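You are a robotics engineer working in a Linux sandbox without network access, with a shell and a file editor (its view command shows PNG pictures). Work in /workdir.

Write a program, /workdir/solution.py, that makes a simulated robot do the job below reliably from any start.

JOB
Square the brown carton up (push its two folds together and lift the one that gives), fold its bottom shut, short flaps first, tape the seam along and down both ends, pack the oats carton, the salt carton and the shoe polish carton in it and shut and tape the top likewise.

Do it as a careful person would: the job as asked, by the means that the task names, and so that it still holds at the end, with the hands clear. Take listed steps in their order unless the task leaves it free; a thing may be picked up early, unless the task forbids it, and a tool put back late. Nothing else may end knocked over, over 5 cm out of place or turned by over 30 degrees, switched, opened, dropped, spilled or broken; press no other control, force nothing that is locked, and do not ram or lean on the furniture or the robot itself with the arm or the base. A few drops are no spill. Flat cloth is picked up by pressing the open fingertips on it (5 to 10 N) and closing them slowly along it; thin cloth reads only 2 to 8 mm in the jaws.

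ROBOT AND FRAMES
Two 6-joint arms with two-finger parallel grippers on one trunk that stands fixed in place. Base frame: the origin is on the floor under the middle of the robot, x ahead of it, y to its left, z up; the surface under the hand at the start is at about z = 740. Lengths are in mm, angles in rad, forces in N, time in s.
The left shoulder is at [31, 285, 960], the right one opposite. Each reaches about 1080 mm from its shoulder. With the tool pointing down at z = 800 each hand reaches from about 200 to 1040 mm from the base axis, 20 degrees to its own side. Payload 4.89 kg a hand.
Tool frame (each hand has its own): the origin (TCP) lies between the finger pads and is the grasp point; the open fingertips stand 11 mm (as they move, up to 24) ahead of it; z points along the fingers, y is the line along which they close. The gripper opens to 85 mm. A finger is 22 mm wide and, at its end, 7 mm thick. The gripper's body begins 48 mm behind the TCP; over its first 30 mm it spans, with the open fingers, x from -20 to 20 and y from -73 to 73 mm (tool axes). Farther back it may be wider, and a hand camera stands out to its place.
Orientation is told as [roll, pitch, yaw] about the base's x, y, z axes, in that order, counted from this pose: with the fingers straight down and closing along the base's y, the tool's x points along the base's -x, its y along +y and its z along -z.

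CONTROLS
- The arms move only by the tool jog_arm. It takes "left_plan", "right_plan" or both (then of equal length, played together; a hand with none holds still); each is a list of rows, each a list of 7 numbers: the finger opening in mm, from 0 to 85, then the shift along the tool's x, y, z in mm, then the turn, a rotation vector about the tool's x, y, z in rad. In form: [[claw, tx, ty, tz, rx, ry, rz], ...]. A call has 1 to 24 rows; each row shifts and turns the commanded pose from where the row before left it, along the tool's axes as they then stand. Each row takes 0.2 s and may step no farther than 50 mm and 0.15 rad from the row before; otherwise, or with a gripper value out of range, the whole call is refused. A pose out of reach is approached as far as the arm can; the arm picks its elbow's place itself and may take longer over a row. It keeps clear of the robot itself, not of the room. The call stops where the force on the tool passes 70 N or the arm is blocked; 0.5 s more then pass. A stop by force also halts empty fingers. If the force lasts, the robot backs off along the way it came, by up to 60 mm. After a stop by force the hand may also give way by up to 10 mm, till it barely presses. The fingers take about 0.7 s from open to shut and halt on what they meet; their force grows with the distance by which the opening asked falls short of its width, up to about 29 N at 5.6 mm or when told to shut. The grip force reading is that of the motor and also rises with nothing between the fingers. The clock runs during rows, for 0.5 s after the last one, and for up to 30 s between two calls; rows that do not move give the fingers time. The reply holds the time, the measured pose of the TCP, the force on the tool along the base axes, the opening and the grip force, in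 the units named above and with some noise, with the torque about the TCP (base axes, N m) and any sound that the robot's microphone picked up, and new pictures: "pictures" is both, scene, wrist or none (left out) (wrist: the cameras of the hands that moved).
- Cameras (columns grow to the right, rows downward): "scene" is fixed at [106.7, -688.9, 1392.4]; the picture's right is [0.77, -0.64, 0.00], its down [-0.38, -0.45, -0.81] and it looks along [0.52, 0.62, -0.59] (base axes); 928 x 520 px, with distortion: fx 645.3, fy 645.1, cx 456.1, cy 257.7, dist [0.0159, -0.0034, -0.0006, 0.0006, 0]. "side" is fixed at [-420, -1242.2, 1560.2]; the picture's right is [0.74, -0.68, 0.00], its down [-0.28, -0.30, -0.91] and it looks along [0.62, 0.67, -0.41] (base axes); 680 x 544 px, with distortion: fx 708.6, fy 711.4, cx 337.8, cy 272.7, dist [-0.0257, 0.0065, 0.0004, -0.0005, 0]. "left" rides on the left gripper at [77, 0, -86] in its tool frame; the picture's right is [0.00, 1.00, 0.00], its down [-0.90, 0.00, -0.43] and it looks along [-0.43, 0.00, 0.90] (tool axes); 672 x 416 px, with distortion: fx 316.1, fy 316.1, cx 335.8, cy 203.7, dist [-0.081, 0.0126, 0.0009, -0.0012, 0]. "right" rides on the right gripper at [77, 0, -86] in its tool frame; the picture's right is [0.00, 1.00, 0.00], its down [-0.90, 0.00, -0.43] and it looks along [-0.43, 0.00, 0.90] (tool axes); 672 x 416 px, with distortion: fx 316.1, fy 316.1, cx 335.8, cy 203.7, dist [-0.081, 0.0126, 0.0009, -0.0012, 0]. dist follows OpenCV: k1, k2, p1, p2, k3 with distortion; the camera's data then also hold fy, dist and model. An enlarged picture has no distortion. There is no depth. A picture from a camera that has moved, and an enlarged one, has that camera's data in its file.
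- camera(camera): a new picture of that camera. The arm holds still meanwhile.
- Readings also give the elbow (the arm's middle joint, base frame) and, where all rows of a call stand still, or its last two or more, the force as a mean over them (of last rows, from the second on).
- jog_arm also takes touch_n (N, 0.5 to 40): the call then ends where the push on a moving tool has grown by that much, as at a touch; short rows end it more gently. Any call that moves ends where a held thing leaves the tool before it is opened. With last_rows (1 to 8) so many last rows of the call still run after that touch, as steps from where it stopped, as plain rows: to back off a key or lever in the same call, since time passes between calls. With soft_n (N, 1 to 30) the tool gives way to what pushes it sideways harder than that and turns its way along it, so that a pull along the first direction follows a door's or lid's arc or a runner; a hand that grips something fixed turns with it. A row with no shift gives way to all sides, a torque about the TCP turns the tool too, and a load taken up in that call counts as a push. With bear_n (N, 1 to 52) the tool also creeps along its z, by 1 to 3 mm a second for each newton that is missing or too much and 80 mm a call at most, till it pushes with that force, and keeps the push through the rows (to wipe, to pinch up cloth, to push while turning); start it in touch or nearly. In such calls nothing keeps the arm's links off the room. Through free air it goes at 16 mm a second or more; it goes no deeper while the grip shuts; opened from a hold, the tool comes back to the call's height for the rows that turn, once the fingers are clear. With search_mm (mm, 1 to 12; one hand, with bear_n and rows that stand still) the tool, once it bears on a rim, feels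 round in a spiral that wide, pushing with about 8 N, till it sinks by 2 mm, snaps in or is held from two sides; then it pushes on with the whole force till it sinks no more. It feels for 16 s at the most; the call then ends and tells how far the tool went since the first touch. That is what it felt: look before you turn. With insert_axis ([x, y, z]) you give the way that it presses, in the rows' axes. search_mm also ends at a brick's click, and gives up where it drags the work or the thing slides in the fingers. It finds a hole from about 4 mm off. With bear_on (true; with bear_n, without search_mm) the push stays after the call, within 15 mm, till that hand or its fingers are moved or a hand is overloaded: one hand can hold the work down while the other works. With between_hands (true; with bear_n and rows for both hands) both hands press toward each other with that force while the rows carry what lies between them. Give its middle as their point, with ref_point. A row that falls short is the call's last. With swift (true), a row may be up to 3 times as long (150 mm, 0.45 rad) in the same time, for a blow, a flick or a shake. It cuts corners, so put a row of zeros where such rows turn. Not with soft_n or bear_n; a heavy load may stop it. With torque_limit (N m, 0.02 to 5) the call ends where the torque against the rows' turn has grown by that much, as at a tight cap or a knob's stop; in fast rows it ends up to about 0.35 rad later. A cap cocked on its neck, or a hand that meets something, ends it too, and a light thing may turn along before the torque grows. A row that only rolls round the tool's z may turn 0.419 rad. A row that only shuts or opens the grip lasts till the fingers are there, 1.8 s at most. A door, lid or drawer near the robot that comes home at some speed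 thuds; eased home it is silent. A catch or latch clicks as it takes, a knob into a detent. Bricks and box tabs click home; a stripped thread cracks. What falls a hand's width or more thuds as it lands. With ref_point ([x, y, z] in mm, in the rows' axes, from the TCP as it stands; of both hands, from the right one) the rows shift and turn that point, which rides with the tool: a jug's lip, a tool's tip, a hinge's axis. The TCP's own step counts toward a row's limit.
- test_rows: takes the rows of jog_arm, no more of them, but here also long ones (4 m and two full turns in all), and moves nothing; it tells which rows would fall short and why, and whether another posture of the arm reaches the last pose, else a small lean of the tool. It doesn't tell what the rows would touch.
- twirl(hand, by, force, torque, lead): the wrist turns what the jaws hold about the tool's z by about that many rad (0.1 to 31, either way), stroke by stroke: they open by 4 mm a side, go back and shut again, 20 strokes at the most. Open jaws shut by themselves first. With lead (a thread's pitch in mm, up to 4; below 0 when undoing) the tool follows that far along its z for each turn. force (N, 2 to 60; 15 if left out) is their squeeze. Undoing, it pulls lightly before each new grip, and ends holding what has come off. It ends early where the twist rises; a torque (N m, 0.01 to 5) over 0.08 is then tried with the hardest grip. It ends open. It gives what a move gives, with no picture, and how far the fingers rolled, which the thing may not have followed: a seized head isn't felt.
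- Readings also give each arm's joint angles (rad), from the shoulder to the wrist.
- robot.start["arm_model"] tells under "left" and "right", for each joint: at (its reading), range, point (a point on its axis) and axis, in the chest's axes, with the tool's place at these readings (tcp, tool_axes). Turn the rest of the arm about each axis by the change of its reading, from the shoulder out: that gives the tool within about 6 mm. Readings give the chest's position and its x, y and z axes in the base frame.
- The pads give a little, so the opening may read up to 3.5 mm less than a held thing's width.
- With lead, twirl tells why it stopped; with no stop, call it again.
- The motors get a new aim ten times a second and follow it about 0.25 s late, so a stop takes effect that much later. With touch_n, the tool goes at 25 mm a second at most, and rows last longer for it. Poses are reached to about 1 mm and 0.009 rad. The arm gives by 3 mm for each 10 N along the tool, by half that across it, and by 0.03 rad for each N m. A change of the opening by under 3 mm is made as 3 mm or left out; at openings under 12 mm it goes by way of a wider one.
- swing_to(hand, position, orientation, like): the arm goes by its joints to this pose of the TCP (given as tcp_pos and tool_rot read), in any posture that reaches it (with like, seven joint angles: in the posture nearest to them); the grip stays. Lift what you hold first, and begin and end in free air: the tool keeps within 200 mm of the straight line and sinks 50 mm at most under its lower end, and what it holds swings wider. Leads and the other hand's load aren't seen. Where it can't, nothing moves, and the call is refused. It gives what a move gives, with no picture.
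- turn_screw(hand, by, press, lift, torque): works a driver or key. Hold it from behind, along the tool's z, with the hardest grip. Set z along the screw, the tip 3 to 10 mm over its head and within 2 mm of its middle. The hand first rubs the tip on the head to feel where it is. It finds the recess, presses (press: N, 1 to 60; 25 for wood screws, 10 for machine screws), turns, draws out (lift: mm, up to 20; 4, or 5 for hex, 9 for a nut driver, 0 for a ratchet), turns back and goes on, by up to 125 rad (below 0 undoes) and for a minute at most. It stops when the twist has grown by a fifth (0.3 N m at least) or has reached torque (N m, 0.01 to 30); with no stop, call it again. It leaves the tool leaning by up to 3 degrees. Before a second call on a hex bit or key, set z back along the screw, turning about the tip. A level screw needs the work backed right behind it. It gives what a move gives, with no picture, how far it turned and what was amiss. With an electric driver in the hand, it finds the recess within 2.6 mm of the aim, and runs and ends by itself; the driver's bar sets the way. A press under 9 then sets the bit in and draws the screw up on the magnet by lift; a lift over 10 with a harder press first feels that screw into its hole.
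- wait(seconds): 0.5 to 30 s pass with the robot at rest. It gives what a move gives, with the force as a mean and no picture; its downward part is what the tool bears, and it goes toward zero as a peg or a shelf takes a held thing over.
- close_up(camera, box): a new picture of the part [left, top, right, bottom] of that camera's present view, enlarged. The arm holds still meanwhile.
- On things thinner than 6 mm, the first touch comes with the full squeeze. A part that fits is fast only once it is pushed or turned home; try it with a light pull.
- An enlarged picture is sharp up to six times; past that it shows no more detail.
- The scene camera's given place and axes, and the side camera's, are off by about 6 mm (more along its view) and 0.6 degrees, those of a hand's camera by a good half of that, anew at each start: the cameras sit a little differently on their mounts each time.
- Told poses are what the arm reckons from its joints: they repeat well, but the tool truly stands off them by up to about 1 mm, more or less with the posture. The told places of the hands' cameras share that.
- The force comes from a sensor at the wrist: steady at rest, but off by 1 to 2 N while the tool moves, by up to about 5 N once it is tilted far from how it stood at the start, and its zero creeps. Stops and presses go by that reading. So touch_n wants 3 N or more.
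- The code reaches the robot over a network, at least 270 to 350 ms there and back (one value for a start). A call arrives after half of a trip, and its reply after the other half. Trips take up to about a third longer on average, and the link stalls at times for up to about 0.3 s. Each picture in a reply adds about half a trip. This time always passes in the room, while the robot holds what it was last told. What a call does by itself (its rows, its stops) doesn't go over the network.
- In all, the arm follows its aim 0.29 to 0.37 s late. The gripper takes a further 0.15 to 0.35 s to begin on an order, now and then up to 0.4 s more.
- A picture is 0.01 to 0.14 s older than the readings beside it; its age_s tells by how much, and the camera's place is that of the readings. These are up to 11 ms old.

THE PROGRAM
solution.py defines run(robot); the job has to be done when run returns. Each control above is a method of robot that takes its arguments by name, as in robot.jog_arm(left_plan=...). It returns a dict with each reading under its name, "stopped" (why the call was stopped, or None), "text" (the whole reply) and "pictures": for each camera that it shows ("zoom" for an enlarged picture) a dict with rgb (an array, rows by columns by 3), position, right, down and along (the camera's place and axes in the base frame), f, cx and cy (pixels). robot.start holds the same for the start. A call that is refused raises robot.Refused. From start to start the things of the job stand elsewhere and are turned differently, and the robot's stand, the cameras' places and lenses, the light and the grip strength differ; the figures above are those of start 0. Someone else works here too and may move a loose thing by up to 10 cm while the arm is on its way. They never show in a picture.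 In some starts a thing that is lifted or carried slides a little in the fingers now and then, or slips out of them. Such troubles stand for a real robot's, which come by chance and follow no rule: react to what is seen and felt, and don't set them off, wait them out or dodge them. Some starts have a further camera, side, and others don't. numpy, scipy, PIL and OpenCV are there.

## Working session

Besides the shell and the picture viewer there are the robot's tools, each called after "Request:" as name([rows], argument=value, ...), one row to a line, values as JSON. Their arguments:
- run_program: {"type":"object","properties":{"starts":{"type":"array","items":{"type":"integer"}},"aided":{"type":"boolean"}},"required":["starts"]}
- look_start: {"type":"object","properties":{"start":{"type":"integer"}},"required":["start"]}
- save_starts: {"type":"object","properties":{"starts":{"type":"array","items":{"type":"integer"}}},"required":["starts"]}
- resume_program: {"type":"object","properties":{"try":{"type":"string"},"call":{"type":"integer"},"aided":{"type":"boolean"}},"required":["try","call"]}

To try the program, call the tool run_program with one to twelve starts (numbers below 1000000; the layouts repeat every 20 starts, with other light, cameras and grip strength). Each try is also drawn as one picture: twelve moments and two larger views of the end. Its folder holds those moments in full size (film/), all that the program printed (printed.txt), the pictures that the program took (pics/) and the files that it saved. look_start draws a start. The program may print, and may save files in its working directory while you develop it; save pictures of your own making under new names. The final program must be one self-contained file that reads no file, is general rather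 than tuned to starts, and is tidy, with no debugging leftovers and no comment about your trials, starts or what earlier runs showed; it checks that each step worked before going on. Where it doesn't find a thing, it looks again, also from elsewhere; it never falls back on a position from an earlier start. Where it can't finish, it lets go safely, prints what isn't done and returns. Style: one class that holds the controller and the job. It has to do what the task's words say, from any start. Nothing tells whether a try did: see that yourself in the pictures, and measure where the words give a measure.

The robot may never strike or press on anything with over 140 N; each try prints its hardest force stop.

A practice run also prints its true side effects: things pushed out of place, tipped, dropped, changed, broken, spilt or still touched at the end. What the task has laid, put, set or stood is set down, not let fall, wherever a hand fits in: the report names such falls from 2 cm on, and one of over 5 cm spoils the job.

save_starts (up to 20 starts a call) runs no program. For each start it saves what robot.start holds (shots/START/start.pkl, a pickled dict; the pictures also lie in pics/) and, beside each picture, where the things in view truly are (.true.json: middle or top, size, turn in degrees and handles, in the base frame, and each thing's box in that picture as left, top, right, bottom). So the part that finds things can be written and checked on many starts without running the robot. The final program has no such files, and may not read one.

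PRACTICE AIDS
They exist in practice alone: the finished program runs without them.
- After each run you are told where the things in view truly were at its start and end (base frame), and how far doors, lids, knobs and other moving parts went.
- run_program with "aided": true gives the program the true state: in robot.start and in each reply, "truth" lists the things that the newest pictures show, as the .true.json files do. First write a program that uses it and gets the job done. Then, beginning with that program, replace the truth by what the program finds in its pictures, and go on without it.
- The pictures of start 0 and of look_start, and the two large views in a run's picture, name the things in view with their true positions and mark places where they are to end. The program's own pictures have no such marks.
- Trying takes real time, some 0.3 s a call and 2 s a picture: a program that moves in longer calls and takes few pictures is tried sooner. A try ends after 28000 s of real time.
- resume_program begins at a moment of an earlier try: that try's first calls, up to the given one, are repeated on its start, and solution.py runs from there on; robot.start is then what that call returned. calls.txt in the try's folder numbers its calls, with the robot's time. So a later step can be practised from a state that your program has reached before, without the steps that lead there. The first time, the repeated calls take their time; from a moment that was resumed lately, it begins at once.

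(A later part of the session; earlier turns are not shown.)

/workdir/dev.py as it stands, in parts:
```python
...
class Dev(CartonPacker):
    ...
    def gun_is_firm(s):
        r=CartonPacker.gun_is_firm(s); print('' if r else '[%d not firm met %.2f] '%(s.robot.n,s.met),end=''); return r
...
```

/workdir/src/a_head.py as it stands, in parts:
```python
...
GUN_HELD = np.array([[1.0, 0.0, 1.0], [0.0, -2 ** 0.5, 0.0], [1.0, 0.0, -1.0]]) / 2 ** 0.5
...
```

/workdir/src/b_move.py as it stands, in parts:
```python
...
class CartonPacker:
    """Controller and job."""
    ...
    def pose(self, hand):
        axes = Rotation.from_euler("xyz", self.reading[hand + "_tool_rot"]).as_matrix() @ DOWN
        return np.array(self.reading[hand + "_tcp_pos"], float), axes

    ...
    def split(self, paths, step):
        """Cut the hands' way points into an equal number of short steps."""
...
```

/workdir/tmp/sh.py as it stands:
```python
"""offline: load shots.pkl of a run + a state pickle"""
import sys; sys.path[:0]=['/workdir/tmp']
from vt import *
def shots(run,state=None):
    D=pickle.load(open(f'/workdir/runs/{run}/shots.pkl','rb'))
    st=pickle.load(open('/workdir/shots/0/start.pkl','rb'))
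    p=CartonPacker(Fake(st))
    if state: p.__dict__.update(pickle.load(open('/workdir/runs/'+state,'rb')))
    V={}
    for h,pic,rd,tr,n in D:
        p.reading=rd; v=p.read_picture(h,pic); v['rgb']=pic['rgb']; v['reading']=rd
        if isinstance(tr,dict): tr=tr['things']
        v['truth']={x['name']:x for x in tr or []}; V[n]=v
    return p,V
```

Request:
run_program(starts=[120,121,122,123,124,125,126,127], aided=true)

```text
start 120: the program ran to its end; ended at 517 s after 193 calls; force stops 0; side effects: none; picture: runs/046_start120/film.png
truly, at the start (base frame, mm): brown carton middle [553.0, -139.0, 742.0], turned -83.0 degrees; oats carton middle [715.0, 93.0, 760.0], turned 119.0 degrees; brown carton inside top [509.0, -145.0, 828.0], turned -83.0 degrees; salt carton middle [513.0, 136.0, 758.0], turned -109.0 degrees; shoe polish carton middle [421.0, 36.0, 755.0], turned -93.0 degrees; brown carton back wall middle [574.0, -308.0, 752.0], turned to 178.0 degrees (shut 90.0, open 0.0); brown carton right wall middle [579.0, -343.0, 745.0], turned to 2.0 degrees (shut 90.0, open 0.0); brown carton back top flap middle [668.0, -296.0, 752.0], turned to 0.0 degrees (shut 90.0, open 0.0); brown carton right top flap middle [668.0, -331.0, 745.0], turned to -0.0 degrees (shut 90.0, open 0.0); brown carton back bottom flap middle [481.0, -319.0, 752.0], turned to 0.0 degrees (shut 90.0, open 0.0); brown carton right bottom flap middle [490.0, -354.0, 745.0], turned to -0.0 degrees (shut 90.0, open 0.0); seven tile middle [610.0, 360.0, 777.0], turned -90.0 degrees; leaflet middle [835.0, -231.0, 873.0], turned -89.0 degrees; brown carton front top flap middle [646.0, -127.0, 742.0], turned to 0.0 degrees (shut 90.0, open 0.0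); brown carton left wall middle [549.0, -104.0, 749.0], turned to 2.0 degrees (shut 90.0, open 0.0); brown carton front bottom flap middle [460.0, -151.0, 742.0], turned to 0.0 degrees (shut 90.0, open 0.0)
truly, at the end (base frame, mm): brown carton middle [600.0, -186.0, 792.0], turned -45.0 degrees; oats carton middle [482.0, -189.0, 767.0], turned 36.0 degrees; brown carton inside top [539.0, -248.0, 748.0], turned -45.0 degrees; salt carton middle [463.0, 158.0, 758.0], turned -108.0 degrees; shoe polish carton middle [421.0, 36.0, 755.0], turned -93.0 degrees; eight tile middle [540.0, 360.0, 777.0], turned -90.0 degrees; seven tile middle [610.0, 360.0, 777.0], turned -90.0 degrees; three tile middle [540.0, 410.0, 777.0], turned -90.0 degrees; six tile middle [610.0, 410.0, 777.0], turned -90.0 degrees; brown carton back top flap middle [479.0, -310.0, 887.0], turned to 0.5 degrees (shut 90.0, open 0.0); brown carton left wall middle [453.0, -162.0, 793.0], turned to 89.8 degrees (shut 90.0, open 0.0); brown carton left top flap middle [453.0, -162.0, 883.0], turned to -0.0 degrees (shut 90.0, open 0.0); zero tile middle [540.0, 460.0, 777.0], turned -90.0 degrees; brown carton left bottom flap middle [483.0, -193.0, 746.0], turned to 89.7 degrees (shut 90.0, open 0.0); five tile middle [610.0, 460.0, 777.0], turned -90.0 degrees; brown carton front top flap middle [600.0, -186.0, 886.0], turned to -0.0 degrees (shut 90.0, open 0.0)
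truly, parts that move: brown carton back wall turns from 90 (shut) to 0 (open) degrees: 178 at the start, 50.4 to 178 on the way, 90.2 at the end; brown carton right wall turns from 90 (shut) to 0 (open) degrees: 2 at the start, 2 to 129.6 on the way, 89.8 at the end; brown carton back top flap turns from 90 (shut) to 0 (open) degrees: 0 at the start, -0.2 to 0.9 on the way, 0.5 at the end; brown carton right top flap turns from 90 (shut) to 0 (open) degrees: -0 at the start, -0 to -0 on the way, -0 at the end; brown carton back bottom flap turns from 90 (shut) to 0 (open) degrees: 0 at the start, 0 to 90.3 on the way, 89.8 at the end; brown carton right bottom flap turns from 90 (shut) to 0 (open) degrees: -0 at the start, -0 to 97.7 on the way, 89.7 at the end; brown carton front top flap turns from 90 (shut) to 0 (open) degrees: 0 at the start, 0 to 1 on the way, -0 at the end; brown carton left wall turns from 90 (shut) to 0 (open) degrees: 2 at the start, 2 to 129.6 on the way, 89.8 at the end
9; 26; 40; 63; 135; 159; [190 draw salt] [193 feel_down<draw_good: nothing was felt under the fingers] FAILED ['pack', 'pack_good', 'take_good', 'draw_good', 'draw_good', 'feel_down']

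start 121: the program ran to its end; ended at 604 s after 221 calls; force stops 0; side effects: none; picture: runs/046_start121/film.png
truly, at the start (base frame, mm): brown carton middle [650.0, -183.0, 742.0], turned -81.0 degrees; oats carton middle [666.0, -10.0, 760.0], turned 177.0 degrees; brown carton inside top [606.0, -190.0, 828.0], turned -81.0 degrees; salt carton middle [691.0, 111.0, 758.0], turned -3.0 degrees; shoe polish carton middle [841.0, -98.0, 755.0], turned -175.0 degrees; brown carton back bottom flap middle [584.0, -365.0, 752.0], turned to 0.0 degrees (shut 90.0, open 0.0); brown carton right bottom flap middle [593.0, -399.0, 745.0], turned to -0.0 degrees (shut 90.0, open 0.0); brown carton back wall middle [677.0, -351.0, 752.0], turned to 178.0 degrees (shut 90.0, open 0.0); brown carton right wall middle [682.0, -386.0, 745.0], turned to 2.0 degrees (shut 90.0, open 0.0); brown carton front bottom flap middle [558.0, -197.0, 742.0], turned to 0.0 degrees (shut 90.0, open 0.0); brown carton left bottom flap middle [556.0, -162.0, 749.0], turned to 0.0 degrees (shut 90.0, open 0.0); brown carton back top flap middle [769.0, -336.0, 752.0], turned to 0.0 degrees (shut 90.0, open 0.0); brown carton right top flap middle [771.0, -372.0, 745.0], turned to -0.0 degrees (shut 90.0, open 0.0); brown carton left wall middle [645.0, -148.0, 749.0], turned to 2.0 degrees (shut 90.0, open 0.0); eight tile middle [690.0, 360.0, 777.0], turned -90.0 degrees; red tape gun middle [772.0, -585.0, 769.0], turned 22.0 degrees
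truly, at the end (base frame, mm): brown carton middle [681.0, -167.0, 792.0], turned -45.0 degrees; oats carton middle [563.0, -171.0, 767.0], turned 35.0 degrees; brown carton inside top [620.0, -229.0, 748.0], turned -45.0 degrees; salt carton middle [680.0, -286.0, 765.0], turned -125.0 degrees; shoe polish carton middle [841.0, -98.0, 755.0], turned -175.0 degrees; brown carton front top flap middle [681.0, -167.0, 886.0], turned to -0.1 degrees (shut 90.0, open 0.0); brown carton right top flap middle [707.0, -315.0, 883.0], turned to -0.0 degrees (shut 90.0, open 0.0); brown carton left top flap middle [534.0, -143.0, 883.0], turned to 0.0 degrees (shut 90.0, open 0.0); brown carton back top flap middle [559.0, -290.0, 887.0], turned to 0.6 degrees (shut 90.0, open 0.0); leaflet middle [1025.0, -217.0, 873.0], turned -85.0 degrees; brown carton front bottom flap middle [651.0, -198.0, 742.0], turned to 89.9 degrees (shut 90.0, open 0.0); brown carton right wall middle [706.0, -315.0, 793.0], turned to 89.9 degrees (shut 90.0, open 0.0); brown carton left wall middle [533.0, -143.0, 793.0], turned to 89.9 degrees (shut 90.0, open 0.0); brown carton right bottom flap middle [676.0, -284.0, 746.0], turned to 89.7 degrees (shut 90.0, open 0.0); brown carton left bottom flap middle [564.0, -174.0, 746.0], turned to 89.7 degrees (shut 90.0, open 0.0); brown carton back bottom flap middle [589.0, -260.0, 742.0], turned to 89.8 degrees (shut 90.0, open 0.0)
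truly, parts that move: brown carton back bottom flap turns from 90 (shut) to 0 (open) degrees: 0 at the start, 0 to 90.3 on the way, 89.8 at the end; brown carton right bottom flap turns from 90 (shut) to 0 (open) degrees: -0 at the start, -0 to 98.1 on the way, 89.7 at the end; brown carton back wall turns from 90 (shut) to 0 (open) degrees: 178 at the start, 50.4 to 178 on the way, 90.1 at the end; brown carton right wall turns from 90 (shut) to 0 (open) degrees: 2 at the start, 2 to 129.6 on the way, 89.9 at the end; brown carton front bottom flap turns from 90 (shut) to 0 (open) degrees: 0 at the start, -0.6 to 90.3 on the way, 89.9 at the end; brown carton left bottom flap turns from 90 (shut) to 0 (open) degrees: 0 at the start, 0 to 97.1 on the way, 89.7 at the end; brown carton back top flap turns from 90 (shut) to 0 (open) degrees: 0 at the start, -0.3 to 1.1 on the way, 0.6 at the end; brown carton right top flap turns from 90 (shut) to 0 (open) degrees: -0 at the start, -0 to -0 on the way, -0 at the end
9; 33; 47; 70; 144; 168; [221 travel<take_good: a pose is out of reach] FAILED ['pack', 'pack_good', 'take_good', 'travel', 'move']

start 122: the program ran to its end; ended at 499 s after 176 calls; force stops 1, the hardest at 79 N; side effects: none; picture: runs/046_start122/film.png
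truly, at the start (base frame, mm): brown carton middle [611.0, -37.0, 742.0], turned -103.0 degrees; oats carton middle [796.0, 183.0, 760.0], turned -124.0 degrees; brown carton inside top [567.0, -27.0, 828.0], turned -103.0 degrees; salt carton middle [617.0, 203.0, 758.0], turned 56.0 degrees; shoe polish carton middle [464.0, 182.0, 755.0], turned -113.0 degrees; brown carton back top flap middle [664.0, -224.0, 752.0], turned to 0.0 degrees (shut 90.0, open 0.0); brown carton back wall middle [572.0, -203.0, 752.0], turned to 178.0 degrees (shut 90.0, open 0.0); eight tile middle [590.0, 460.0, 777.0], turned -90.0 degrees; seven tile middle [660.0, 460.0, 777.0], turned -90.0 degrees; brown carton back bottom flap middle [481.0, -181.0, 752.0], turned to 0.0 degrees (shut 90.0, open 0.0); leaflet middle [924.0, -145.0, 873.0], turned -96.0 degrees; brown carton right bottom flap middle [477.0, -217.0, 745.0], turned to -0.0 degrees (shut 90.0, open 0.0); three tile middle [590.0, 510.0, 777.0], turned -90.0 degrees; six tile middle [660.0, 510.0, 777.0], turned -90.0 degrees; red tape gun middle [642.0, -481.0, 769.0], turned -4.0 degrees; brown carton front top flap middle [702.0, -58.0, 742.0], turned to 0.0 degrees (shut 90.0, open 0.0)
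truly, at the end (base frame, mm): brown carton middle [542.0, -239.0, 876.0], turned -45.0 degrees; oats carton middle [796.0, 183.0, 760.0], turned -124.0 degrees; brown carton inside top [603.0, -177.0, 921.0], turned -45.0 degrees; salt carton middle [617.0, 203.0, 758.0], turned 56.0 degrees; shoe polish carton middle [464.0, 182.0, 755.0], turned -113.0 degrees; brown carton right wall middle [690.0, -263.0, 876.0], turned to 89.8 degrees (shut 90.0, open 0.0); brown carton right bottom flap middle [660.0, -233.0, 923.0], turned to 90.0 degrees (shut 90.0, open 0.0); brown carton right top flap middle [690.0, -263.0, 787.0], turned to -0.0 degrees (shut 90.0, open 0.0); brown carton front bottom flap middle [573.0, -208.0, 927.0], turned to 90.3 degrees (shut 90.0, open 0.0); red tape gun middle [639.0, -416.0, 769.0], turned -135.0 degrees; brown carton back bottom flap middle [635.0, -146.0, 927.0], turned to 90.1 degrees (shut 90.0, open 0.0); brown carton back wall middle [665.0, -116.0, 876.0], turned to 90.2 degrees (shut 90.0, open 0.0); brown carton front top flap middle [542.0, -239.0, 783.0], turned to -0.3 degrees (shut 90.0, open 0.0); brown carton left bottom flap middle [548.0, -122.0, 923.0], turned to 90.0 degrees (shut 90.0, open 0.0); brown carton back top flap middle [664.0, -117.0, 783.0], turned to 1.6 degrees (shut 90.0, open 0.0); brown carton left wall middle [517.0, -91.0, 876.0], turned to 89.8 degrees (shut 90.0, open 0.0)
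truly, parts that move: brown carton back top flap turns from 90 (shut) to 0 (open) degrees: 0 at the start, -0.4 to 1.6 on the way, 1.6 at the end; brown carton back wall turns from 90 (shut) to 0 (open) degrees: 178 at the start, 51 to 178 on the way, 90.2 at the end; brown carton back bottom flap turns from 90 (shut) to 0 (open) degrees: 0 at the start, 0 to 90.3 on the way, 90.1 at the end; brown carton right bottom flap turns from 90 (shut) to 0 (open) degrees: -0 at the start, -0 to 96.9 on the way, 90 at the end; brown carton front top flap turns from 90 (shut) to 0 (open) degrees: 0 at the start, -0.4 to 1.3 on the way, -0.3 at the end; brown carton left bottom flap turns from 90 (shut) to 0 (open) degrees: 0 at the start, 0 to 97.1 on the way, 90 at the end; brown carton front bottom flap turns from 90 (shut) to 0 (open) degrees: 0 at the start, -0.6 to 90.3 on the way, 90.3 at the end; brown carton right wall turns from 90 (shut) to 0 (open) degrees: 2 at the start, 2 to 129 on the way, 89.8 at the end
9; 26; 40; 63; [84 not firm met 0.85] [86 put_gun_back<tape: a held thing left the fingers] [91 draw_gun 0] [104 no tape] [170 put_gun_back<tape: a held thing left the fingers] [175 draw_gun 0] [176 travel<draw_gun: an arm was stopped: stopped in row 15 (right hand): the force on the tool passed its limit] FAILED ['tape', 'recover_gun', 'draw_gun', 'draw_gun', 'travel', 'move']

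start 123: the program ran to its end; ended at 1371 s after 496 calls; force stops 0; side effects: none; picture: runs/046_start123/film.png
truly, at the start (base frame, mm): brown carton middle [529.0, -165.0, 742.0], turned -58.0 degrees; oats carton middle [839.0, 87.0, 760.0], turned 120.0 degrees; brown carton inside top [492.0, -189.0, 828.0], turned -58.0 degrees; salt carton middle [660.0, 174.0, 758.0], turned 149.0 degrees; shoe polish carton middle [675.0, 75.0, 755.0], turned -161.0 degrees; brown carton back wall middle [620.0, -308.0, 752.0], turned to 178.0 degrees (shut 90.0, open 0.0); brown carton back bottom flap middle [541.0, -359.0, 752.0], turned to 0.0 degrees (shut 90.0, open 0.0); brown carton left top flap middle [587.0, -87.0, 749.0], turned to 0.0 degrees (shut 90.0, open 0.0); brown carton right wall middle [639.0, -338.0, 745.0], turned to 2.0 degrees (shut 90.0, open 0.0); brown carton back top flap middle [699.0, -258.0, 752.0], turned to 0.0 degrees (shut 90.0, open 0.0); brown carton right bottom flap middle [563.0, -386.0, 745.0], turned to -0.0 degrees (shut 90.0, open 0.0); brown carton right top flap middle [715.0, -290.0, 745.0], turned to -0.0 degrees (shut 90.0, open 0.0); brown carton left wall middle [511.0, -135.0, 749.0], turned to 2.0 degrees (shut 90.0, open 0.0); brown carton front top flap middle [609.0, -115.0, 742.0], turned to 0.0 degrees (shut 90.0, open 0.0); brown carton front bottom flap middle [450.0, -215.0, 742.0], turned to 0.0 degrees (shut 90.0, open 0.0); brown carton left bottom flap middle [435.0, -183.0, 749.0], turned to 0.0 degrees (shut 90.0, open 0.0)
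truly, at the end (base frame, mm): brown carton middle [663.0, -116.0, 792.0], turned -43.0 degrees; oats carton middle [543.0, -123.0, 767.0], turned 39.0 degrees; brown carton inside top [604.0, -179.0, 748.0], turned -43.0 degrees; salt carton middle [664.0, -235.0, 765.0], turned 59.0 degrees; shoe polish carton middle [602.0, -180.0, 758.0], turned 47.0 degrees; brown carton left top flap middle [547.0, -126.0, 839.0], turned to 89.8 degrees (shut 90.0, open 0.0); brown carton right top flap middle [662.0, -234.0, 839.0], turned to 89.8 degrees (shut 90.0, open 0.0); brown carton left wall middle [515.0, -97.0, 792.0], turned to 89.6 degrees (shut 90.0, open 0.0); brown carton right wall middle [693.0, -263.0, 792.0], turned to 89.6 degrees (shut 90.0, open 0.0); brown carton back top flap middle [575.0, -212.0, 843.0], turned to 89.8 degrees (shut 90.0, open 0.0); brown carton front top flap middle [634.0, -148.0, 843.0], turned to 90.0 degrees (shut 90.0, open 0.0); brown carton left bottom flap middle [547.0, -126.0, 745.0], turned to 89.7 degrees (shut 90.0, open 0.0); red tape gun middle [667.0, -502.0, 769.0], turned 12.0 degrees; brown carton back wall middle [545.0, -244.0, 792.0], turned to 90.4 degrees (shut 90.0, open 0.0); leaflet middle [958.0, -242.0, 873.0], turned -96.0 degrees; brown carton front bottom flap middle [634.0, -148.0, 742.0], turned to 90.0 degrees (shut 90.0, open 0.0)
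truly, parts that move: brown carton back wall turns from 90 (shut) to 0 (open) degrees: 178 at the start, 50.4 to 178 on the way, 90.4 at the end; brown carton back bottom flap turns from 90 (shut) to 0 (open) degrees: 0 at the start, 0 to 90.3 on the way, 90 at the end; brown carton left top flap turns from 90 (shut) to 0 (open) degrees: 0 at the start, 0 to 96.2 on the way, 89.8 at the end; brown carton right wall turns from 90 (shut) to 0 (open) degrees: 2 at the start, 2 to 129.6 on the way, 89.6 at the end; brown carton back top flap turns from 90 (shut) to 0 (open) degrees: 0 at the start, -0.5 to 90.3 on the way, 89.8 at the end; brown carton right bottom flap turns from 90 (shut) to 0 (open) degrees: -0 at the start, -0 to 98.1 on the way, 89.7 at the end; brown carton right top flap turns from 90 (shut) to 0 (open) degrees: -0 at the start, -0 to 97.3 on the way, 89.8 at the end; brown carton left wall turns from 90 (shut) to 0 (open) degrees: 2 at the start, 2 to 129.6 on the way, 89.6 at the end
9; 33; 47; 70; [91 not firm met 0.80] [93 put_gun_back<tape: a held thing left the fingers] [100 draw_gun 0] [114 no tape] [135 not firm met 0.78] [147 no tape] [168 not firm met 0.80] [180 no tape] 254; 278; [336 travel<set_good_in: a held thing left the fingers] 357; 380; [399 tape<<module>: a held thing left the fingers] [405 draw_gun 0] [418 no tape] 496;

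start 124: the program ran to its end; ended at 922 s after 335 calls; force stops 0; side effects: none; picture: runs/046_start124/film.png
truly, at the start (base frame, mm): brown carton middle [695.0, -115.0, 742.0], turned -92.0 degrees; oats carton middle [840.0, 231.0, 760.0], turned -16.0 degrees; brown carton inside top [650.0, -114.0, 828.0], turned -92.0 degrees; salt carton middle [799.0, 119.0, 758.0], turned -76.0 degrees; shoe polish carton middle [538.0, 75.0, 755.0], turned 5.0 degrees; seven tile middle [710.0, 460.0, 777.0], turned -90.0 degrees; eight tile middle [640.0, 460.0, 777.0], turned -90.0 degrees; six tile middle [710.0, 510.0, 777.0], turned -90.0 degrees; three tile middle [640.0, 510.0, 777.0], turned -90.0 degrees; five tile middle [710.0, 560.0, 777.0], turned -90.0 degrees; brown carton back bottom flap middle [595.0, -282.0, 752.0], turned to 0.0 degrees (shut 90.0, open 0.0); brown carton front bottom flap middle [601.0, -112.0, 742.0], turned to 0.0 degrees (shut 90.0, open 0.0); brown carton left bottom flap middle [606.0, -77.0, 749.0], turned to 0.0 degrees (shut 90.0, open 0.0); zero tile middle [640.0, 560.0, 777.0], turned -90.0 degrees; brown carton right bottom flap middle [598.0, -317.0, 745.0], turned to -0.0 degrees (shut 90.0, open 0.0); brown carton back wall middle [689.0, -285.0, 752.0], turned to 178.0 degrees (shut 90.0, open 0.0)
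truly, at the end (base frame, mm): brown carton middle [661.0, -120.0, 792.0], turned -45.0 degrees; oats carton middle [538.0, -124.0, 767.0], turned -143.0 degrees; brown carton inside top [600.0, -181.0, 748.0], turned -45.0 degrees; salt carton middle [656.0, -241.0, 765.0], turned -128.0 degrees; shoe polish carton middle [599.0, -182.0, 758.0], turned -135.0 degrees; brown carton left top flap middle [544.0, -125.0, 839.0], turned to 89.8 degrees (shut 90.0, open 0.0); brown carton left wall middle [514.0, -95.0, 792.0], turned to 89.9 degrees (shut 90.0, open 0.0); brown carton right top flap middle [655.0, -236.0, 839.0], turned to 89.8 degrees (shut 90.0, open 0.0); brown carton right wall middle [685.0, -267.0, 792.0], turned to 89.9 degrees (shut 90.0, open 0.0); brown carton back top flap middle [569.0, -212.0, 843.0], turned to 89.8 degrees (shut 90.0, open 0.0); brown carton front top flap middle [631.0, -150.0, 843.0], turned to 90.1 degrees (shut 90.0, open 0.0); red tape gun middle [705.0, -493.0, 769.0], turned 19.0 degrees; brown carton left bottom flap middle [544.0, -125.0, 745.0], turned to 89.7 degrees (shut 90.0, open 0.0); brown carton back wall middle [538.0, -242.0, 792.0], turned to 90.1 degrees (shut 90.0, open 0.0); brown carton right bottom flap middle [655.0, -236.0, 745.0], turned to 89.7 degrees (shut 90.0, open 0.0); brown carton front bottom flap middle [631.0, -150.0, 742.0], turned to 90.0 degrees (shut 90.0, open 0.0)
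truly, parts that move: brown carton back bottom flap turns from 90 (shut) to 0 (open) degrees: 0 at the start, 0 to 90.3 on the way, 90 at the end; brown carton front bottom flap turns from 90 (shut) to 0 (open) degrees: 0 at the start, -0.6 to 90.3 on the way, 90 at the end; brown carton left bottom flap turns from 90 (shut) to 0 (open) degrees: 0 at the start, 0 to 97.5 on the way, 89.7 at the end; brown carton right bottom flap turns from 90 (shut) to 0 (open) degrees: -0 at the start, -0 to 97.5 on the way, 89.7 at the end; brown carton back wall turns from 90 (shut) to 0 (open) degrees: 178 at the start, 50.5 to 178 on the way, 90.1 at the end; brown carton left wall turns from 90 (shut) to 0 (open) degrees: 2 at the start, 2 to 129.5 on the way, 89.9 at the end; brown carton right wall turns from 90 (shut) to 0 (open) degrees: 2 at the start, 2 to 129.5 on the way, 89.9 at the end; brown carton left top flap turns from 90 (shut) to 0 (open) degrees: 0 at the start, 0 to 97.3 on the way, 89.8 at the end
9; 33; 47; 70; 150; 174; 242; 265; 335;

start 125: the program ran to its end; ended at 1089 s after 395 calls; force stops 0; side effects: none; picture: runs/046_start125/film.png
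truly, at the start (base frame, mm): brown carton middle [700.0, -102.0, 742.0], turned -108.0 degrees; oats carton middle [782.0, 127.0, 760.0], turned 150.0 degrees; brown carton inside top [657.0, -88.0, 828.0], turned -108.0 degrees; salt carton middle [642.0, 153.0, 758.0], turned 13.0 degrees; shoe polish carton middle [513.0, 136.0, 755.0], turned 162.0 degrees; brown carton back wall middle [646.0, -264.0, 752.0], turned to 178.0 degrees (shut 90.0, open 0.0); brown carton back bottom flap middle [557.0, -234.0, 752.0], turned to 0.0 degrees (shut 90.0, open 0.0); brown carton right bottom flap middle [550.0, -269.0, 745.0], turned to -0.0 degrees (shut 90.0, open 0.0); brown carton back top flap middle [735.0, -293.0, 752.0], turned to 0.0 degrees (shut 90.0, open 0.0); brown carton front bottom flap middle [610.0, -73.0, 742.0], turned to 0.0 degrees (shut 90.0, open 0.0); eight tile middle [640.0, 410.0, 777.0], turned -90.0 degrees; brown carton left wall middle [711.0, -69.0, 749.0], turned to 2.0 degrees (shut 90.0, open 0.0); brown carton left bottom flap middle [625.0, -41.0, 749.0], turned to 0.0 degrees (shut 90.0, open 0.0); brown carton front top flap middle [789.0, -132.0, 742.0], turned to 0.0 degrees (shut 90.0, open 0.0); red tape gun middle [712.0, -505.0, 769.0], turned 10.0 degrees; brown carton left top flap middle [796.0, -97.0, 749.0], turned to 0.0 degrees (shut 90.0, open 0.0)
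truly, at the end (base frame, mm): brown carton middle [672.0, -119.0, 792.0], turned -44.0 degrees; oats carton middle [553.0, -124.0, 767.0], turned 36.0 degrees; brown carton inside top [612.0, -181.0, 748.0], turned -44.0 degrees; salt carton middle [674.0, -235.0, 765.0], turned -120.0 degrees; shoe polish carton middle [615.0, -182.0, 758.0], turned 47.0 degrees; brown carton left top flap middle [556.0, -126.0, 839.0], turned to 89.8 degrees (shut 90.0, open 0.0); brown carton left wall middle [524.0, -96.0, 792.0], turned to 89.7 degrees (shut 90.0, open 0.0); brown carton right top flap middle [668.0, -236.0, 839.0], turned to 89.8 degrees (shut 90.0, open 0.0); brown carton right wall middle [699.0, -266.0, 792.0], turned to 89.7 degrees (shut 90.0, open 0.0); brown carton front top flap middle [642.0, -150.0, 843.0], turned to 90.1 degrees (shut 90.0, open 0.0); brown carton back top flap middle [582.0, -213.0, 843.0], turned to 89.9 degrees (shut 90.0, open 0.0); brown carton left bottom flap middle [556.0, -126.0, 745.0], turned to 89.7 degrees (shut 90.0, open 0.0); red tape gun middle [705.0, -502.0, 769.0], turned 17.0 degrees; brown carton right bottom flap middle [668.0, -236.0, 745.0], turned to 89.7 degrees (shut 90.0, open 0.0); brown carton back wall middle [552.0, -244.0, 792.0], turned to 90.3 degrees (shut 90.0, open 0.0); brown carton front bottom flap middle [642.0, -150.0, 742.0], turned to 90.0 degrees (shut 90.0, open 0.0)
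truly, parts that move: brown carton back wall turns from 90 (shut) to 0 (open) degrees: 178 at the start, 51.4 to 178 on the way, 90.3 at the end; brown carton back bottom flap turns from 90 (shut) to 0 (open) degrees: 0 at the start, 0 to 90.3 on the way, 90 at the end; brown carton right bottom flap turns from 90 (shut) to 0 (open) degrees: -0 at the start, -0 to 97.3 on the way, 89.7 at the end; brown carton back top flap turns from 90 (shut) to 0 (open) degrees: 0 at the start, -0.4 to 90.3 on the way, 89.9 at the end; brown carton front bottom flap turns from 90 (shut) to 0 (open) degrees: 0 at the start, -0.6 to 90.3 on the way, 90 at the end; brown carton left wall turns from 90 (shut) to 0 (open) degrees: 2 at the start, 2 to 128.6 on the way, 89.7 at the end; brown carton left bottom flap turns from 90 (shut) to 0 (open) degrees: 0 at the start, 0 to 96.5 on the way, 89.7 at the end; brown carton front top flap turns from 90 (shut) to 0 (open) degrees: 0 at the start, -0.5 to 90.3 on the way, 90.1 at the end
9; 26; 40; 63; [84 not firm met 0.84] [96 no tape] 172; 196; 264; 287; [308 not firm met 0.77] [320 no tape] 395;

start 126: the program ran to its end; ended at 786 s after 268 calls; force stops 0; side effects: none; picture: runs/046_start126/film.png
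truly, at the start (base frame, mm): brown carton middle [645.0, -230.0, 742.0], turned -90.0 degrees; oats carton middle [727.0, 35.0, 760.0], turned -97.0 degrees; brown carton inside top [600.0, -230.0, 828.0], turned -90.0 degrees; salt carton middle [844.0, 33.0, 758.0], turned 64.0 degrees; shoe polish carton middle [638.0, 44.0, 755.0], turned 102.0 degrees; brown carton back wall middle [645.0, -400.0, 752.0], turned to 178.0 degrees (shut 90.0, open 0.0); brown carton back bottom flap middle [551.0, -400.0, 752.0], turned to 0.0 degrees (shut 90.0, open 0.0); brown carton back top flap middle [739.0, -400.0, 752.0], turned to 0.0 degrees (shut 90.0, open 0.0); brown carton right bottom flap middle [555.0, -435.0, 745.0], turned to -0.0 degrees (shut 90.0, open 0.0); brown carton front bottom flap middle [551.0, -230.0, 742.0], turned to 0.0 degrees (shut 90.0, open 0.0); brown carton front top flap middle [739.0, -230.0, 742.0], turned to 0.0 degrees (shut 90.0, open 0.0); brown carton left wall middle [645.0, -195.0, 749.0], turned to 2.0 degrees (shut 90.0, open 0.0); brown carton left bottom flap middle [555.0, -195.0, 749.0], turned to 0.0 degrees (shut 90.0, open 0.0); brown carton left top flap middle [735.0, -195.0, 749.0], turned to 0.0 degrees (shut 90.0, open 0.0); red tape gun middle [669.0, -671.0, 769.0], turned 10.0 degrees; eight tile middle [640.0, 310.0, 777.0], turned -90.0 degrees
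truly, at the end (base frame, mm): brown carton middle [569.0, -239.0, 876.0], turned -30.0 degrees; oats carton middle [727.0, 35.0, 760.0], turned -97.0 degrees; brown carton inside top [612.0, -165.0, 921.0], turned -30.0 degrees; salt carton middle [844.0, 33.0, 758.0], turned 64.0 degrees; shoe polish carton middle [638.0, 44.0, 755.0], turned 102.0 degrees; brown carton left bottom flap middle [547.0, -127.0, 924.0], turned to 88.9 degrees (shut 90.0, open 0.0); brown carton right bottom flap middle [684.0, -205.0, 924.0], turned to 88.9 degrees (shut 90.0, open 0.0); brown carton left wall middle [510.0, -104.0, 876.0], turned to 87.9 degrees (shut 90.0, open 0.0); brown carton right wall middle [720.0, -228.0, 876.0], turned to 87.9 degrees (shut 90.0, open 0.0); brown carton front bottom flap middle [586.0, -210.0, 953.0], turned to 52.9 degrees (shut 90.0, open 0.0); brown carton back bottom flap middle [644.0, -123.0, 953.0], turned to 52.9 degrees (shut 90.0, open 0.0); brown carton left top flap middle [510.0, -104.0, 787.0], turned to -0.0 degrees (shut 90.0, open 0.0); brown carton back wall middle [662.0, -93.0, 876.0], turned to 92.1 degrees (shut 90.0, open 0.0); brown carton right top flap middle [719.0, -228.0, 787.0], turned to 1.1 degrees (shut 90.0, open 0.0); leaflet middle [1019.0, -315.0, 873.0], turned -90.0 degrees; brown carton front top flap middle [569.0, -239.0, 783.0], turned to 1.3 degrees (shut 90.0, open 0.0)
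truly, parts that move: brown carton back wall turns from 90 (shut) to 0 (open) degrees: 178 at the start, 50.6 to 178 on the way, 92.1 at the end; brown carton back bottom flap turns from 90 (shut) to 0 (open) degrees: 0 at the start, 0 to 90.3 on the way, 52.9 at the end; brown carton back top flap turns from 90 (shut) to 0 (open) degrees: 0 at the start, -1.1 to 0.8 on the way, 0.4 at the end; brown carton right bottom flap turns from 90 (shut) to 0 (open) degrees: -0 at the start, -0 to 94.7 on the way, 88.9 at the end; brown carton front bottom flap turns from 90 (shut) to 0 (open) degrees: 0 at the start, -0.6 to 90.3 on the way, 52.9 at the end; brown carton front top flap turns from 90 (shut) to 0 (open) degrees: 0 at the start, 0 to 8.4 on the way, 1.3 at the end; brown carton left wall turns from 90 (shut) to 0 (open) degrees: 2 at the start, 2 to 129.4 on the way, 87.9 at the end; brown carton left bottom flap turns from 90 (shut) to 0 (open) degrees: 0 at the start, 0 to 93.8 on the way, 88.9 at the end
9; 26; 41; 64; [85 not firm met 0.83] [97 no tape] [118 not firm met 0.79] [130 no tape] [151 not firm met 0.09] [163 no tape] [181 tape<<module>: a held thing left the fingers] [188 draw_gun 0] [202 no tape] [223 not firm met 0.83] [235 no tape] [256 not firm met 0.82] [268 no tape] [268 tape<<module>: the tape does not lie along the seam and down both ends] FAILED ['tape']

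start 127: the program ran to its end; ended at 728 s after 253 calls; force stops 0; side effects: none; picture: runs/046_start127/film.png
truly, at the start (base frame, mm): brown carton middle [645.0, -80.0, 742.0], turned -90.0 degrees; oats carton middle [693.0, 189.0, 760.0], turned -106.0 degrees; brown carton inside top [600.0, -80.0, 828.0], turned -90.0 degrees; salt carton middle [531.0, 269.0, 758.0], turned -70.0 degrees; shoe polish carton middle [530.0, 133.0, 755.0], turned 98.0 degrees; eight tile middle [640.0, 460.0, 777.0], turned -90.0 degrees; seven tile middle [710.0, 460.0, 777.0], turned -90.0 degrees; three tile middle [640.0, 510.0, 777.0], turned -90.0 degrees; six tile middle [710.0, 510.0, 777.0], turned -90.0 degrees; brown carton back bottom flap middle [551.0, -250.0, 752.0], turned to 0.0 degrees (shut 90.0, open 0.0); brown carton right bottom flap middle [555.0, -285.0, 745.0], turned to -0.0 degrees (shut 90.0, open 0.0); zero tile middle [640.0, 560.0, 777.0], turned -90.0 degrees; brown carton back wall middle [645.0, -250.0, 752.0], turned to 178.0 degrees (shut 90.0, open 0.0); five tile middle [710.0, 560.0, 777.0], turned -90.0 degrees; brown carton right wall middle [645.0, -285.0, 745.0], turned to 2.0 degrees (shut 90.0, open 0.0); brown carton front bottom flap middle [551.0, -80.0, 742.0], turned to 0.0 degrees (shut 90.0, open 0.0)
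truly, at the end (base frame, mm): brown carton middle [538.0, -240.0, 876.0], turned -45.0 degrees; oats carton middle [693.0, 189.0, 760.0], turned -106.0 degrees; brown carton inside top [600.0, -179.0, 921.0], turned -45.0 degrees; salt carton middle [531.0, 269.0, 758.0], turned -70.0 degrees; shoe polish carton middle [530.0, 133.0, 755.0], turned 98.0 degrees; brown carton left bottom flap middle [545.0, -123.0, 925.0], turned to 87.5 degrees (shut 90.0, open 0.0); brown carton right bottom flap middle [655.0, -235.0, 925.0], turned to 87.5 degrees (shut 90.0, open 0.0); brown carton left wall middle [515.0, -92.0, 876.0], turned to 89.9 degrees (shut 90.0, open 0.0); brown carton right wall middle [686.0, -266.0, 876.0], turned to 89.9 degrees (shut 90.0, open 0.0); brown carton front bottom flap middle [562.0, -216.0, 954.0], turned to 52.0 degrees (shut 90.0, open 0.0); brown carton back bottom flap middle [638.0, -142.0, 954.0], turned to 52.0 degrees (shut 90.0, open 0.0); brown carton back wall middle [662.0, -118.0, 876.0], turned to 90.1 degrees (shut 90.0, open 0.0); brown carton left top flap middle [515.0, -92.0, 787.0], turned to -0.0 degrees (shut 90.0, open 0.0); brown carton right top flap middle [686.0, -266.0, 787.0], turned to -0.0 degrees (shut 90.0, open 0.0); red tape gun middle [677.0, -517.0, 769.0], turned 29.0 degrees; brown carton back top flap middle [662.0, -118.0, 783.0], turned to 0.4 degrees (shut 90.0, open 0.0)
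truly, parts that move: brown carton back bottom flap turns from 90 (shut) to 0 (open) degrees: 0 at the start, 0 to 90.3 on the way, 52 at the end; brown carton right bottom flap turns from 90 (shut) to 0 (open) degrees: -0 at the start, -0 to 97.7 on the way, 87.5 at the end; brown carton back wall turns from 90 (shut) to 0 (open) degrees: 178 at the start, 50.8 to 178 on the way, 90.1 at the end; brown carton right wall turns from 90 (shut) to 0 (open) degrees: 2 at the start, 2 to 129.2 on the way, 89.9 at the end; brown carton front bottom flap turns from 90 (shut) to 0 (open) degrees: 0 at the start, -0.6 to 90.3 on the way, 52 at the end; brown carton left bottom flap turns from 90 (shut) to 0 (open) degrees: 0 at the start, 0 to 96.7 on the way, 87.5 at the end; brown carton left wall turns from 90 (shut) to 0 (open) degrees: 2 at the start, 2 to 129.2 on the way, 89.9 at the end; brown carton left top flap turns from 90 (shut) to 0 (open) degrees: 0 at the start, 0 to 0 on the way, -0 at the end
9; 26; 40; 63; [82 not firm met 0.83] [94 no tape] [115 not firm met 0.83] [127 no tape] [146 not firm met 0.84] [158 no tape] [177 not firm met 0.85] [189 no tape] [208 not firm met 0.80] [220 no tape] [241 not firm met 0.83] [253 no tape] [253 tape<<module>: the tape does not lie along the seam and down both ends] FAILED ['tape']
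```

```bash
cd /workdir
cat mv.sh; for s in 122 123 124 125 126 127; do echo -n "$s: "; grep -m1 "grip<grip_gun" runs/046_start$s/moves.txt | sed 's/.*\] g/g/' | cut -c1-8; done; sed -n '/^76 /,/^90 /p' runs/046_start127/moves.txt | sed 's/ c\[.*rw=90//; s/ c\[.*t90//' | cut -c1-200
cd tmp; cat > t3.py <<'E'
from sh import *
class P(CartonPacker):
    def view(s,h): s.reading=s.V['reading']; return s.V
    def fit(s,*a):
        r=CartonPacker.fit(s,*a); s.r=r; return r
for st in (122,123,124,125,126,127):
    run='046_start%d'%st; p,V=shots(run,run+'/state9.pkl'); p.__class__=P; o=''
    for l in open(f'../runs/{run}/moves.txt'):
        if ' cam view<gun_is_firm' in l:
            k=int(l.split()[0]); p.V=V[k]; p.reading=p.V['reading']; p.gun_is_firm(); t=p.V['truth'].get('red tape gun'); pos,tool=p.pose('right')
            o+='%d%s h%s '%(k,p.r[0].round().astype(int),t and ((np.array(t['handles'][0])-pos)@tool@GUN_HELD).round().astype(int))
    print(st,o)
E
python t3.py
```

```text
#!/bin/bash
# mv.sh RUN FROM TO [full]
awk -v a=$2 -v b=$3 '$1>=a && $1<=b' runs/$1/moves.txt | grep -v ' cam ' | sed -E 's/ t[0-9]+ / /; s/[blr]w=[0-9]+ //g; s/<(lay_tape|tape|pack_good|pack|fold_flaps|<module>)//; s/ jog//; s/STOP [^:]*: the force on the[a-z ]*/TOUCH /; s/ +/ /g; s/\[ /[/g' | { [ -z "$4" ] && sed -E 's/[a-z][bt]=[-0-9]+ //g' || cat; } | cut -c1-170
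122: g22/22 c
123: g22/36 c
124: g22/23 c
125: g22/36 c
126: g22/41 c
127: g22/35 c
76 jog take_gun<tape | r[ 620 -546  807] F[-1.   1.2 -3. ] g60/0 
77 jog grip_gun<take_gun | r[ 620 -546  772] F[-0.6  0.6 -2.7] g60/0 
78 jog grip<grip_gun | r[ 620 -546  772] F[-1.7  0.2  2.2] g22/35 
79 jog tape<<module> | r[ 670 -547  858] F[ 0.9 -0.6 -4.1] g22/35  @red [ 622 -529  836  140   21]
80 jog tape<<module> | r[ 691 -465  983] F[ 0.9 -0.7 -7.4] g22/35  @red [ 697 -466  927  132   91]
81 jog tape<<module> | r[ 812 -399 1017] F[ 1.8 -1.1 -7.5] g22/35  @red [ 804 -385  963  133   91]
82 cam view<gun_is_firm 
83 jog put_gun_back<tape | r[ 686 -502  854] F[ 0.4  0.4 -3.5] g22/35  @red [ 637 -520  832 -178   21]
84 jog put_gun_back<tape | r[ 550 -520  815] F[-0.7  0.5 -6. ] g22/35  @red [ 597 -491  802   14   10]
85 jog put_gun_back<tape | r[ 623 -550  787] F[-0.4  0.8 -7.4] g22/34  @red [ 671 -521  783   13    1]
86 jog put_gun_back<tape | r[ 622 -550  773] F[-0.8  0.9 -6.2] g22/35 STOP row 12 (right hand): the force on the tool chan  @red [ 670 -521  769   13    0]
87 jog grip<let_go | r[ 622 -550  773] F[-0.6  0.8 -3.4] g60/0 
88 jog let_go<put_gun_back | r[ 623 -550  862] F[-0.6  0.9 -3.8] g60/0 
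89 jog leave_flaps<tape | l[ 552 -131 1005] F[ 0.2 -0.7 -0.2] g85/0 STOP row 5 (left hand): the held thing left the tool 
90 jog leave_flaps<tape | l[ 551   19 1064] F[ 0.4 -0.6 -0.5] g85/0 | r[ 623 -550  862] F[-0.5  0.9 -3.8] g60/0 
122 84[-4  5  2  3 -3] h[-43   0   0] 125[-2  4  4  2 -2] h[-42   0   0] 168[-1  2  3  2 -2] h[-41   0   0] 
123 91[-1  4  2  0 -3] h[-41   0  -3] 135[ 0  4  1  0 -3] h[-41   1  -4] 168[-1  4  2 -1 -3] h[-41   0  -3] 201[ 0  4  3  0 -3] h[-41   0  -1] 242[ 0  0  3  0 -1] h[-40   0  -2] 439[ 5  0 -2 -2  0] h[-40   1  -2] 484[ 2  1  2  0 -2] h[-39   1  -4] 
124 91[-1  2  3  3 -1] h[-41   0  -1] 138[ 1  2  2  2 -1] h[-39   1  -1] 284[-1  2  3  2 -1] h[-41  -1  -1] 323[-1  2  3  1 -1] h[-41   0  -1] 
125 84[ 1  3  0 -1 -3] h[-40   0  -2] 117[ 0  3  1  0 -3] h[-40   0  -3] 160[ 1  0  1  0 -1] h[-40   0  -3] 308[ 0  4  1 -1 -3] h[-40   0  -4] 341[ 0  2  2  0 -2] h[-41   1  -3] 383[ 2 -1  0 -1 -1] h[-41   0  -3] 
126 85[ 1  5  0  0 -2] h[-40   0  -3] 118[ 2  6  0 -1 -3] h[-39   0  -5] 151[-17   0  -2 -24   2] h[53  0  0] 223[ 1  6  0  0 -3] h[-39   0  -5] 256[ 1  5  1  0 -3] h[-39   0  -5] 
127 82[-1  4  4  1 -3] h[-40   0  -2] 115[-1  3  4  0 -3] h[-40   0  -2] 146[-1  5  2  0 -4] h[-41   0  -2] 177[-2  4  4  0 -3] h[-41  -1  -2] 208[-2  3  4  0 -3] h[-41   0  -1] 241[-2  4  4  0 -4] h[-41   0  -2] 
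```

```bash
cd /workdir; ./mv.sh 046_start126 147 157;  ./mv.sh 046_start126 178 200; echo; ./mv.sh 046_start122 81 94;  ./mv.sh 046_start122 166 176; echo;  ./mv.sh 046_start123 88 100
```

```text
147 grip<grip_gun | r[622 -711 774] F[0.8 1.2 0.2] g22/41 c[599.5 -189. 876. ] y-46.0 
148 tape | r[645 -578 860] F[-0.9 -1.2 -4.2] g22/41 c[599.5 -189. 876. ] y-46.0 @red [611 -539 836 112 20]
149 tape | r[623 -511 964] F[0.2 1. -5.3] g22/41 c[599.5 -189. 876. ] y-46.0 @red [634 -524 911 -139 83]
150 tape | r[812 -415 1020] F[1.8 -3.2 -4.2] g22/41 c[599.5 -189. 876. ] y-46.0 @red [748 -392 892 167 74]
152 put_gun_back | r[680 -512 860] F[-1.2 -0.6 -2.1] g22/41 c[599.5 -189. 876. ] y-46.0 @red [542 -524 802 178 18]
153 put_gun_back | r[549 -535 820] F[0.1 0.7 -5.5] g22/41 c[613. -168.5 876. ] y-30.0 @red [685 -478 788 15 8]
154 put_gun_back | r[621 -712 791] F[0.4 0.4 -5.5] g22/41 c[613. -168. 876.] y-30.0 @red [760 -655 775 15 2]
155 put_gun_back | r[620 -712 784] F[0.8 0.8 -3.9] g22/41 TOUCH [613.5 -167.5 876. ] y-30.0 @red [760 -655 771 15 1]
156 grip<let_go | r[620 -712 785] F[-0.2 0.4 -1.8] g60/0 c[613.5 -167.5 876. ] y-30.0 
157 let_go<put_gun_back | r[623 -712 874] F[0.7 0.5 -2.3] g60/0 c[614. -167.5 876. ] y-30.0 
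178 take_gun | r[713 -688 808] F[0.1 0.6 -1.4] g60/0 c[614. -166.5 876. ] y-30.0 
179 grip_gun<take_gun | r[714 -688 774] F[0.4 -0.5 -0.7] g60/0 c[614. -166.5 876. ] y-30.0 
180 grip<grip_gun | r[714 -688 773] F[0.7 0. -1.3] g22/41 c[614. -166.5 876. ] y-30.0 
181 tape | r[628 -497 849] F[0.2 0.6 -2. ] g0/30 STOP row 11 (right hand): the held thing left the to c[614. -166.5 876. ] y-30.0 @red [686 -526 769 16 0]
182 leave_flaps | l[556 -132 1012] F[0.4 -0.5 -0.9] g85/0 STOP row 4 (left hand): the held thing left the tool c[615. -166. 876.] y-31.0 
183 leave_flaps | l[555 18 1065] F[0.1 -0.4 -0.4] g85/0 | r[628 -497 849] F[0. 0.6 -2.1] g0/30 c[615. -166. 876.] y-31.0 
184 grip<let_go | r[628 -497 849] F[-0.1 0.7 -1.8] g60/0 c[615. -166. 876.] y-31.0 
185 let_go<recover_gun | r[628 -497 939] F[-0.2 0.5 -1.9] g60/0 c[615. -166. 876.] y-31.0 
186 travel<look | r[623 -539 1072] F[0.2 -0.1 -0.9] g85/0 c[615. -166. 876.] y-31.0 
187 travel<look | r[622 -552 1049] F[-0.1 -0.9 -0.8] g85/0 c[615. -166. 876.] y-31.0 
189 travel<draw_gun | r[589 -571 1072] F[-0.6 -0.5 -0.6] g55/0 c[615. -166. 876.] y-31.0 
190 travel<draw_gun | r[584 -575 831] F[-0.5 0.1 0.2] g55/0 c[615. -166. 876.] y-31.0 
191 grip_gun<draw_gun | r[584 -575 771] F[-0.7 -0.4 0.1] g55/0 c[615. -166. 876.] y-31.0 
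192 grip<grip_gun | r[584 -575 772] F[-1.1 0.4 0. ] g22/41 c[615. -166. 876.] y-31.0 
193 draw_gun<draw_gun | r[615 -613 828] F[-1.2 -0.6 -4.1] g22/41 c[615. -166. 876.] y-31.0 @red [714 -562 802 18 12]
194 draw_gun<draw_gun | r[656 -704 774] F[-0.7 -0.2 -4.7] g22/41 c[615. -166. 876.] y-31.0 @red [760 -656 771 15 0]
195 grip<let_go | r[656 -703 774] F[-0.1 0.1 -0.6] g60/0 c[615. -166. 876.] y-31.0 
196 let_go<recover_gun | r[655 -703 864] F[-1.1 -0.1 -1.2] g60/0 c[615. -166. 876.] y-31.0 
197 travel<look | r[693 -729 1073] F[-0.7 0.1 -0.7] g85/0 c[615. -166. 876.] y-31.0 
198 travel<look | r[710 -741 1050] F[0.2 0. -0.3] g85/0 c[615. -166. 876.] y-31.0 
200 travel<look | l[422 -54 1096] F[0.7 -0.6 -0.6] g85/0 | r[770 -307 1126] F[-0.5 -1.2 0.4] g85/0 c[615. -166. 876.] y-31.0 

81 tape | r[594 -570 858] F[0.9 -0.1 -3.6] g22/23 c[602. -179. 876.] y-45.0 @red [578 -524 836 88 23]
82 tape | r[647 -462 857] F[-0.8 -1.6 -3.5] g22/23 c[602. -179. 876.] y-45.0 @red [622 -504 835 -141 22]
83 tape | r[814 -402 1017] F[1.7 0. -3.9] g22/23 c[602. -179. 876.] y-45.0 @red [807 -389 966 130 92]
85 put_gun_back | r[655 -480 853] F[-0.8 -1.2 -2.8] g22/23 c[602. -179. 876.] y-45.0 @red [617 -512 833 -160 20]
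86 put_gun_back | r[651 -534 855] F[1.6 -0.7 0.8] g0/19 STOP row 10 (right hand): the held thing left the to c[602. -179. 876.] y-45.0 @red [633 -488 769 179 0]
87 leave_flaps | l[555 18 1060] F[-0.2 -0.6 0.4] g85/0 c[603. -179. 876.] y-45.0 
88 grip<let_go | r[651 -535 855] F[1.6 -0.9 0.7] g61/0 c[603. -179. 876.] y-45.0 
89 let_go<recover_gun | r[652 -535 944] F[1.1 -1.3 0.3] g61/0 c[603. -179. 876.] y-45.0 
90 travel<look | r[522 -576 1048] F[-0.2 0. -0.1] g85/0 c[603. -179. 876.] y-45.0 
92 travel<draw_gun | r[746 -471 828] F[-0.8 -0.2 -0.1] g55/0 c[603. -179. 876.] y-45.0 
93 grip_gun<draw_gun | r[747 -472 770] F[-0.9 -0.5 0.6] g55/0 c[603. -179. 876.] y-45.0 
94 grip<grip_gun | r[747 -472 770] F[-0.8 -0.1 0.8] g22/23 c[603. -179. 876.] y-45.0 
166 lift_gun_off | r[406 23 1050] F[-1.3 0.7 -5.1] g22/23 c[605.5 -180. 876. ] y-45.0 @red [440 -10 1020 -46 90]
167 lift_gun_off | r[406 23 1140] F[-1.8 0.6 -5.4] g22/23 c[605.5 -180. 876. ] y-45.0 @red [440 -10 1111 -46 90]
169 lift_gun_off | r[802 -385 1143] F[1.5 0.5 -4.1] g22/22 c[605.5 -180. 876. ] y-45.0 @red [803 -384 1087 134 90]
170 put_gun_back | r[640 -459 887] F[-0.7 -0.3 0.4] g0/19 STOP row 19 (right hand): the held thing left the to c[605.5 -180. 877. ] y-45.0 @red [639 -416 769 -135 0]
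171 leave_flaps | l[642 31 1075] F[-0.5 -1.1 1.4] g0/16 c[605.5 -180. 876. ] y-45.0 
172 grip<let_go | r[640 -460 887] F[-1.3 -1. 0.6] g60/0 c[605.5 -180. 876. ] y-45.0 
173 let_go<recover_gun | r[640 -460 977] F[-0.6 -0.7 -0.3] g60/0 c[605.5 -180. 876. ] y-45.0 
174 travel<look | r[524 -577 1047] F[-0.2 -0.4 0.1] g85/0 c[605.5 -180. 876. ] y-45.0 
176 travel<draw_gun | r[712 -324 893] F[-0.5 -0.7 0.7] g55/0 TOUCH [603.5 -177. 876. ] y-45.0 

88 tape | r[635 -556 859] F[-0.6 -0.5 -3.1] g22/36 c[597.5 -180. 876. ] y-45.0 @red [592 -529 838 129 20]
89 tape | r[616 -494 970] F[-0.4 -0.1 -4.2] g22/36 c[597.5 -180. 876. ] y-45.0 @red [627 -501 916 141 90]
90 tape | r[810 -399 1017] F[-0.5 0.1 -3.4] g22/36 c[597.5 -180. 876. ] y-45.0 @red [802 -385 964 135 90]
92 put_gun_back | r[658 -494 857] F[-0.5 -0.4 -3.6] g22/36 c[597.5 -180. 876. ] y-45.0 @red [612 -519 835 -172 20]
93 put_gun_back | r[547 -553 856] F[-0.5 0.2 0. ] g0/26 STOP row 18 (right hand): the held thing left the to c[597.5 -180. 876. ] y-45.0 @red [595 -554 769 77 0]
94 leave_flaps | l[547 -133 1014] F[-1.5 0.2 -1. ] g85/0 STOP row 4 (left hand): the held thing left the tool c[597.5 -180. 876. ] y-45.0 
95 leave_flaps | l[547 17 1062] F[-1.6 -0.6 -0.6] g85/0 | r[548 -554 856] F[-0.3 0. 0.2] g0/26 c[597.5 -180. 876. ] y-45.0 
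96 grip<let_go | r[548 -554 856] F[-0.4 -0.1 -0.1] g61/0 c[597.5 -180. 876. ] y-45.0 
97 let_go<recover_gun | r[548 -553 946] F[-0.2 -0.2 -0.1] g61/0 c[597.5 -180. 876. ] y-45.0 
98 travel<look | r[522 -574 1071] F[0.2 0.4 -0.3] g85/0 c[597.5 -180. 876. ] y-45.0 
99 travel<look | r[519 -576 1048] F[0.2 0.3 0.4] g85/0 c[597.5 -180. 876. ] y-45.0 
```

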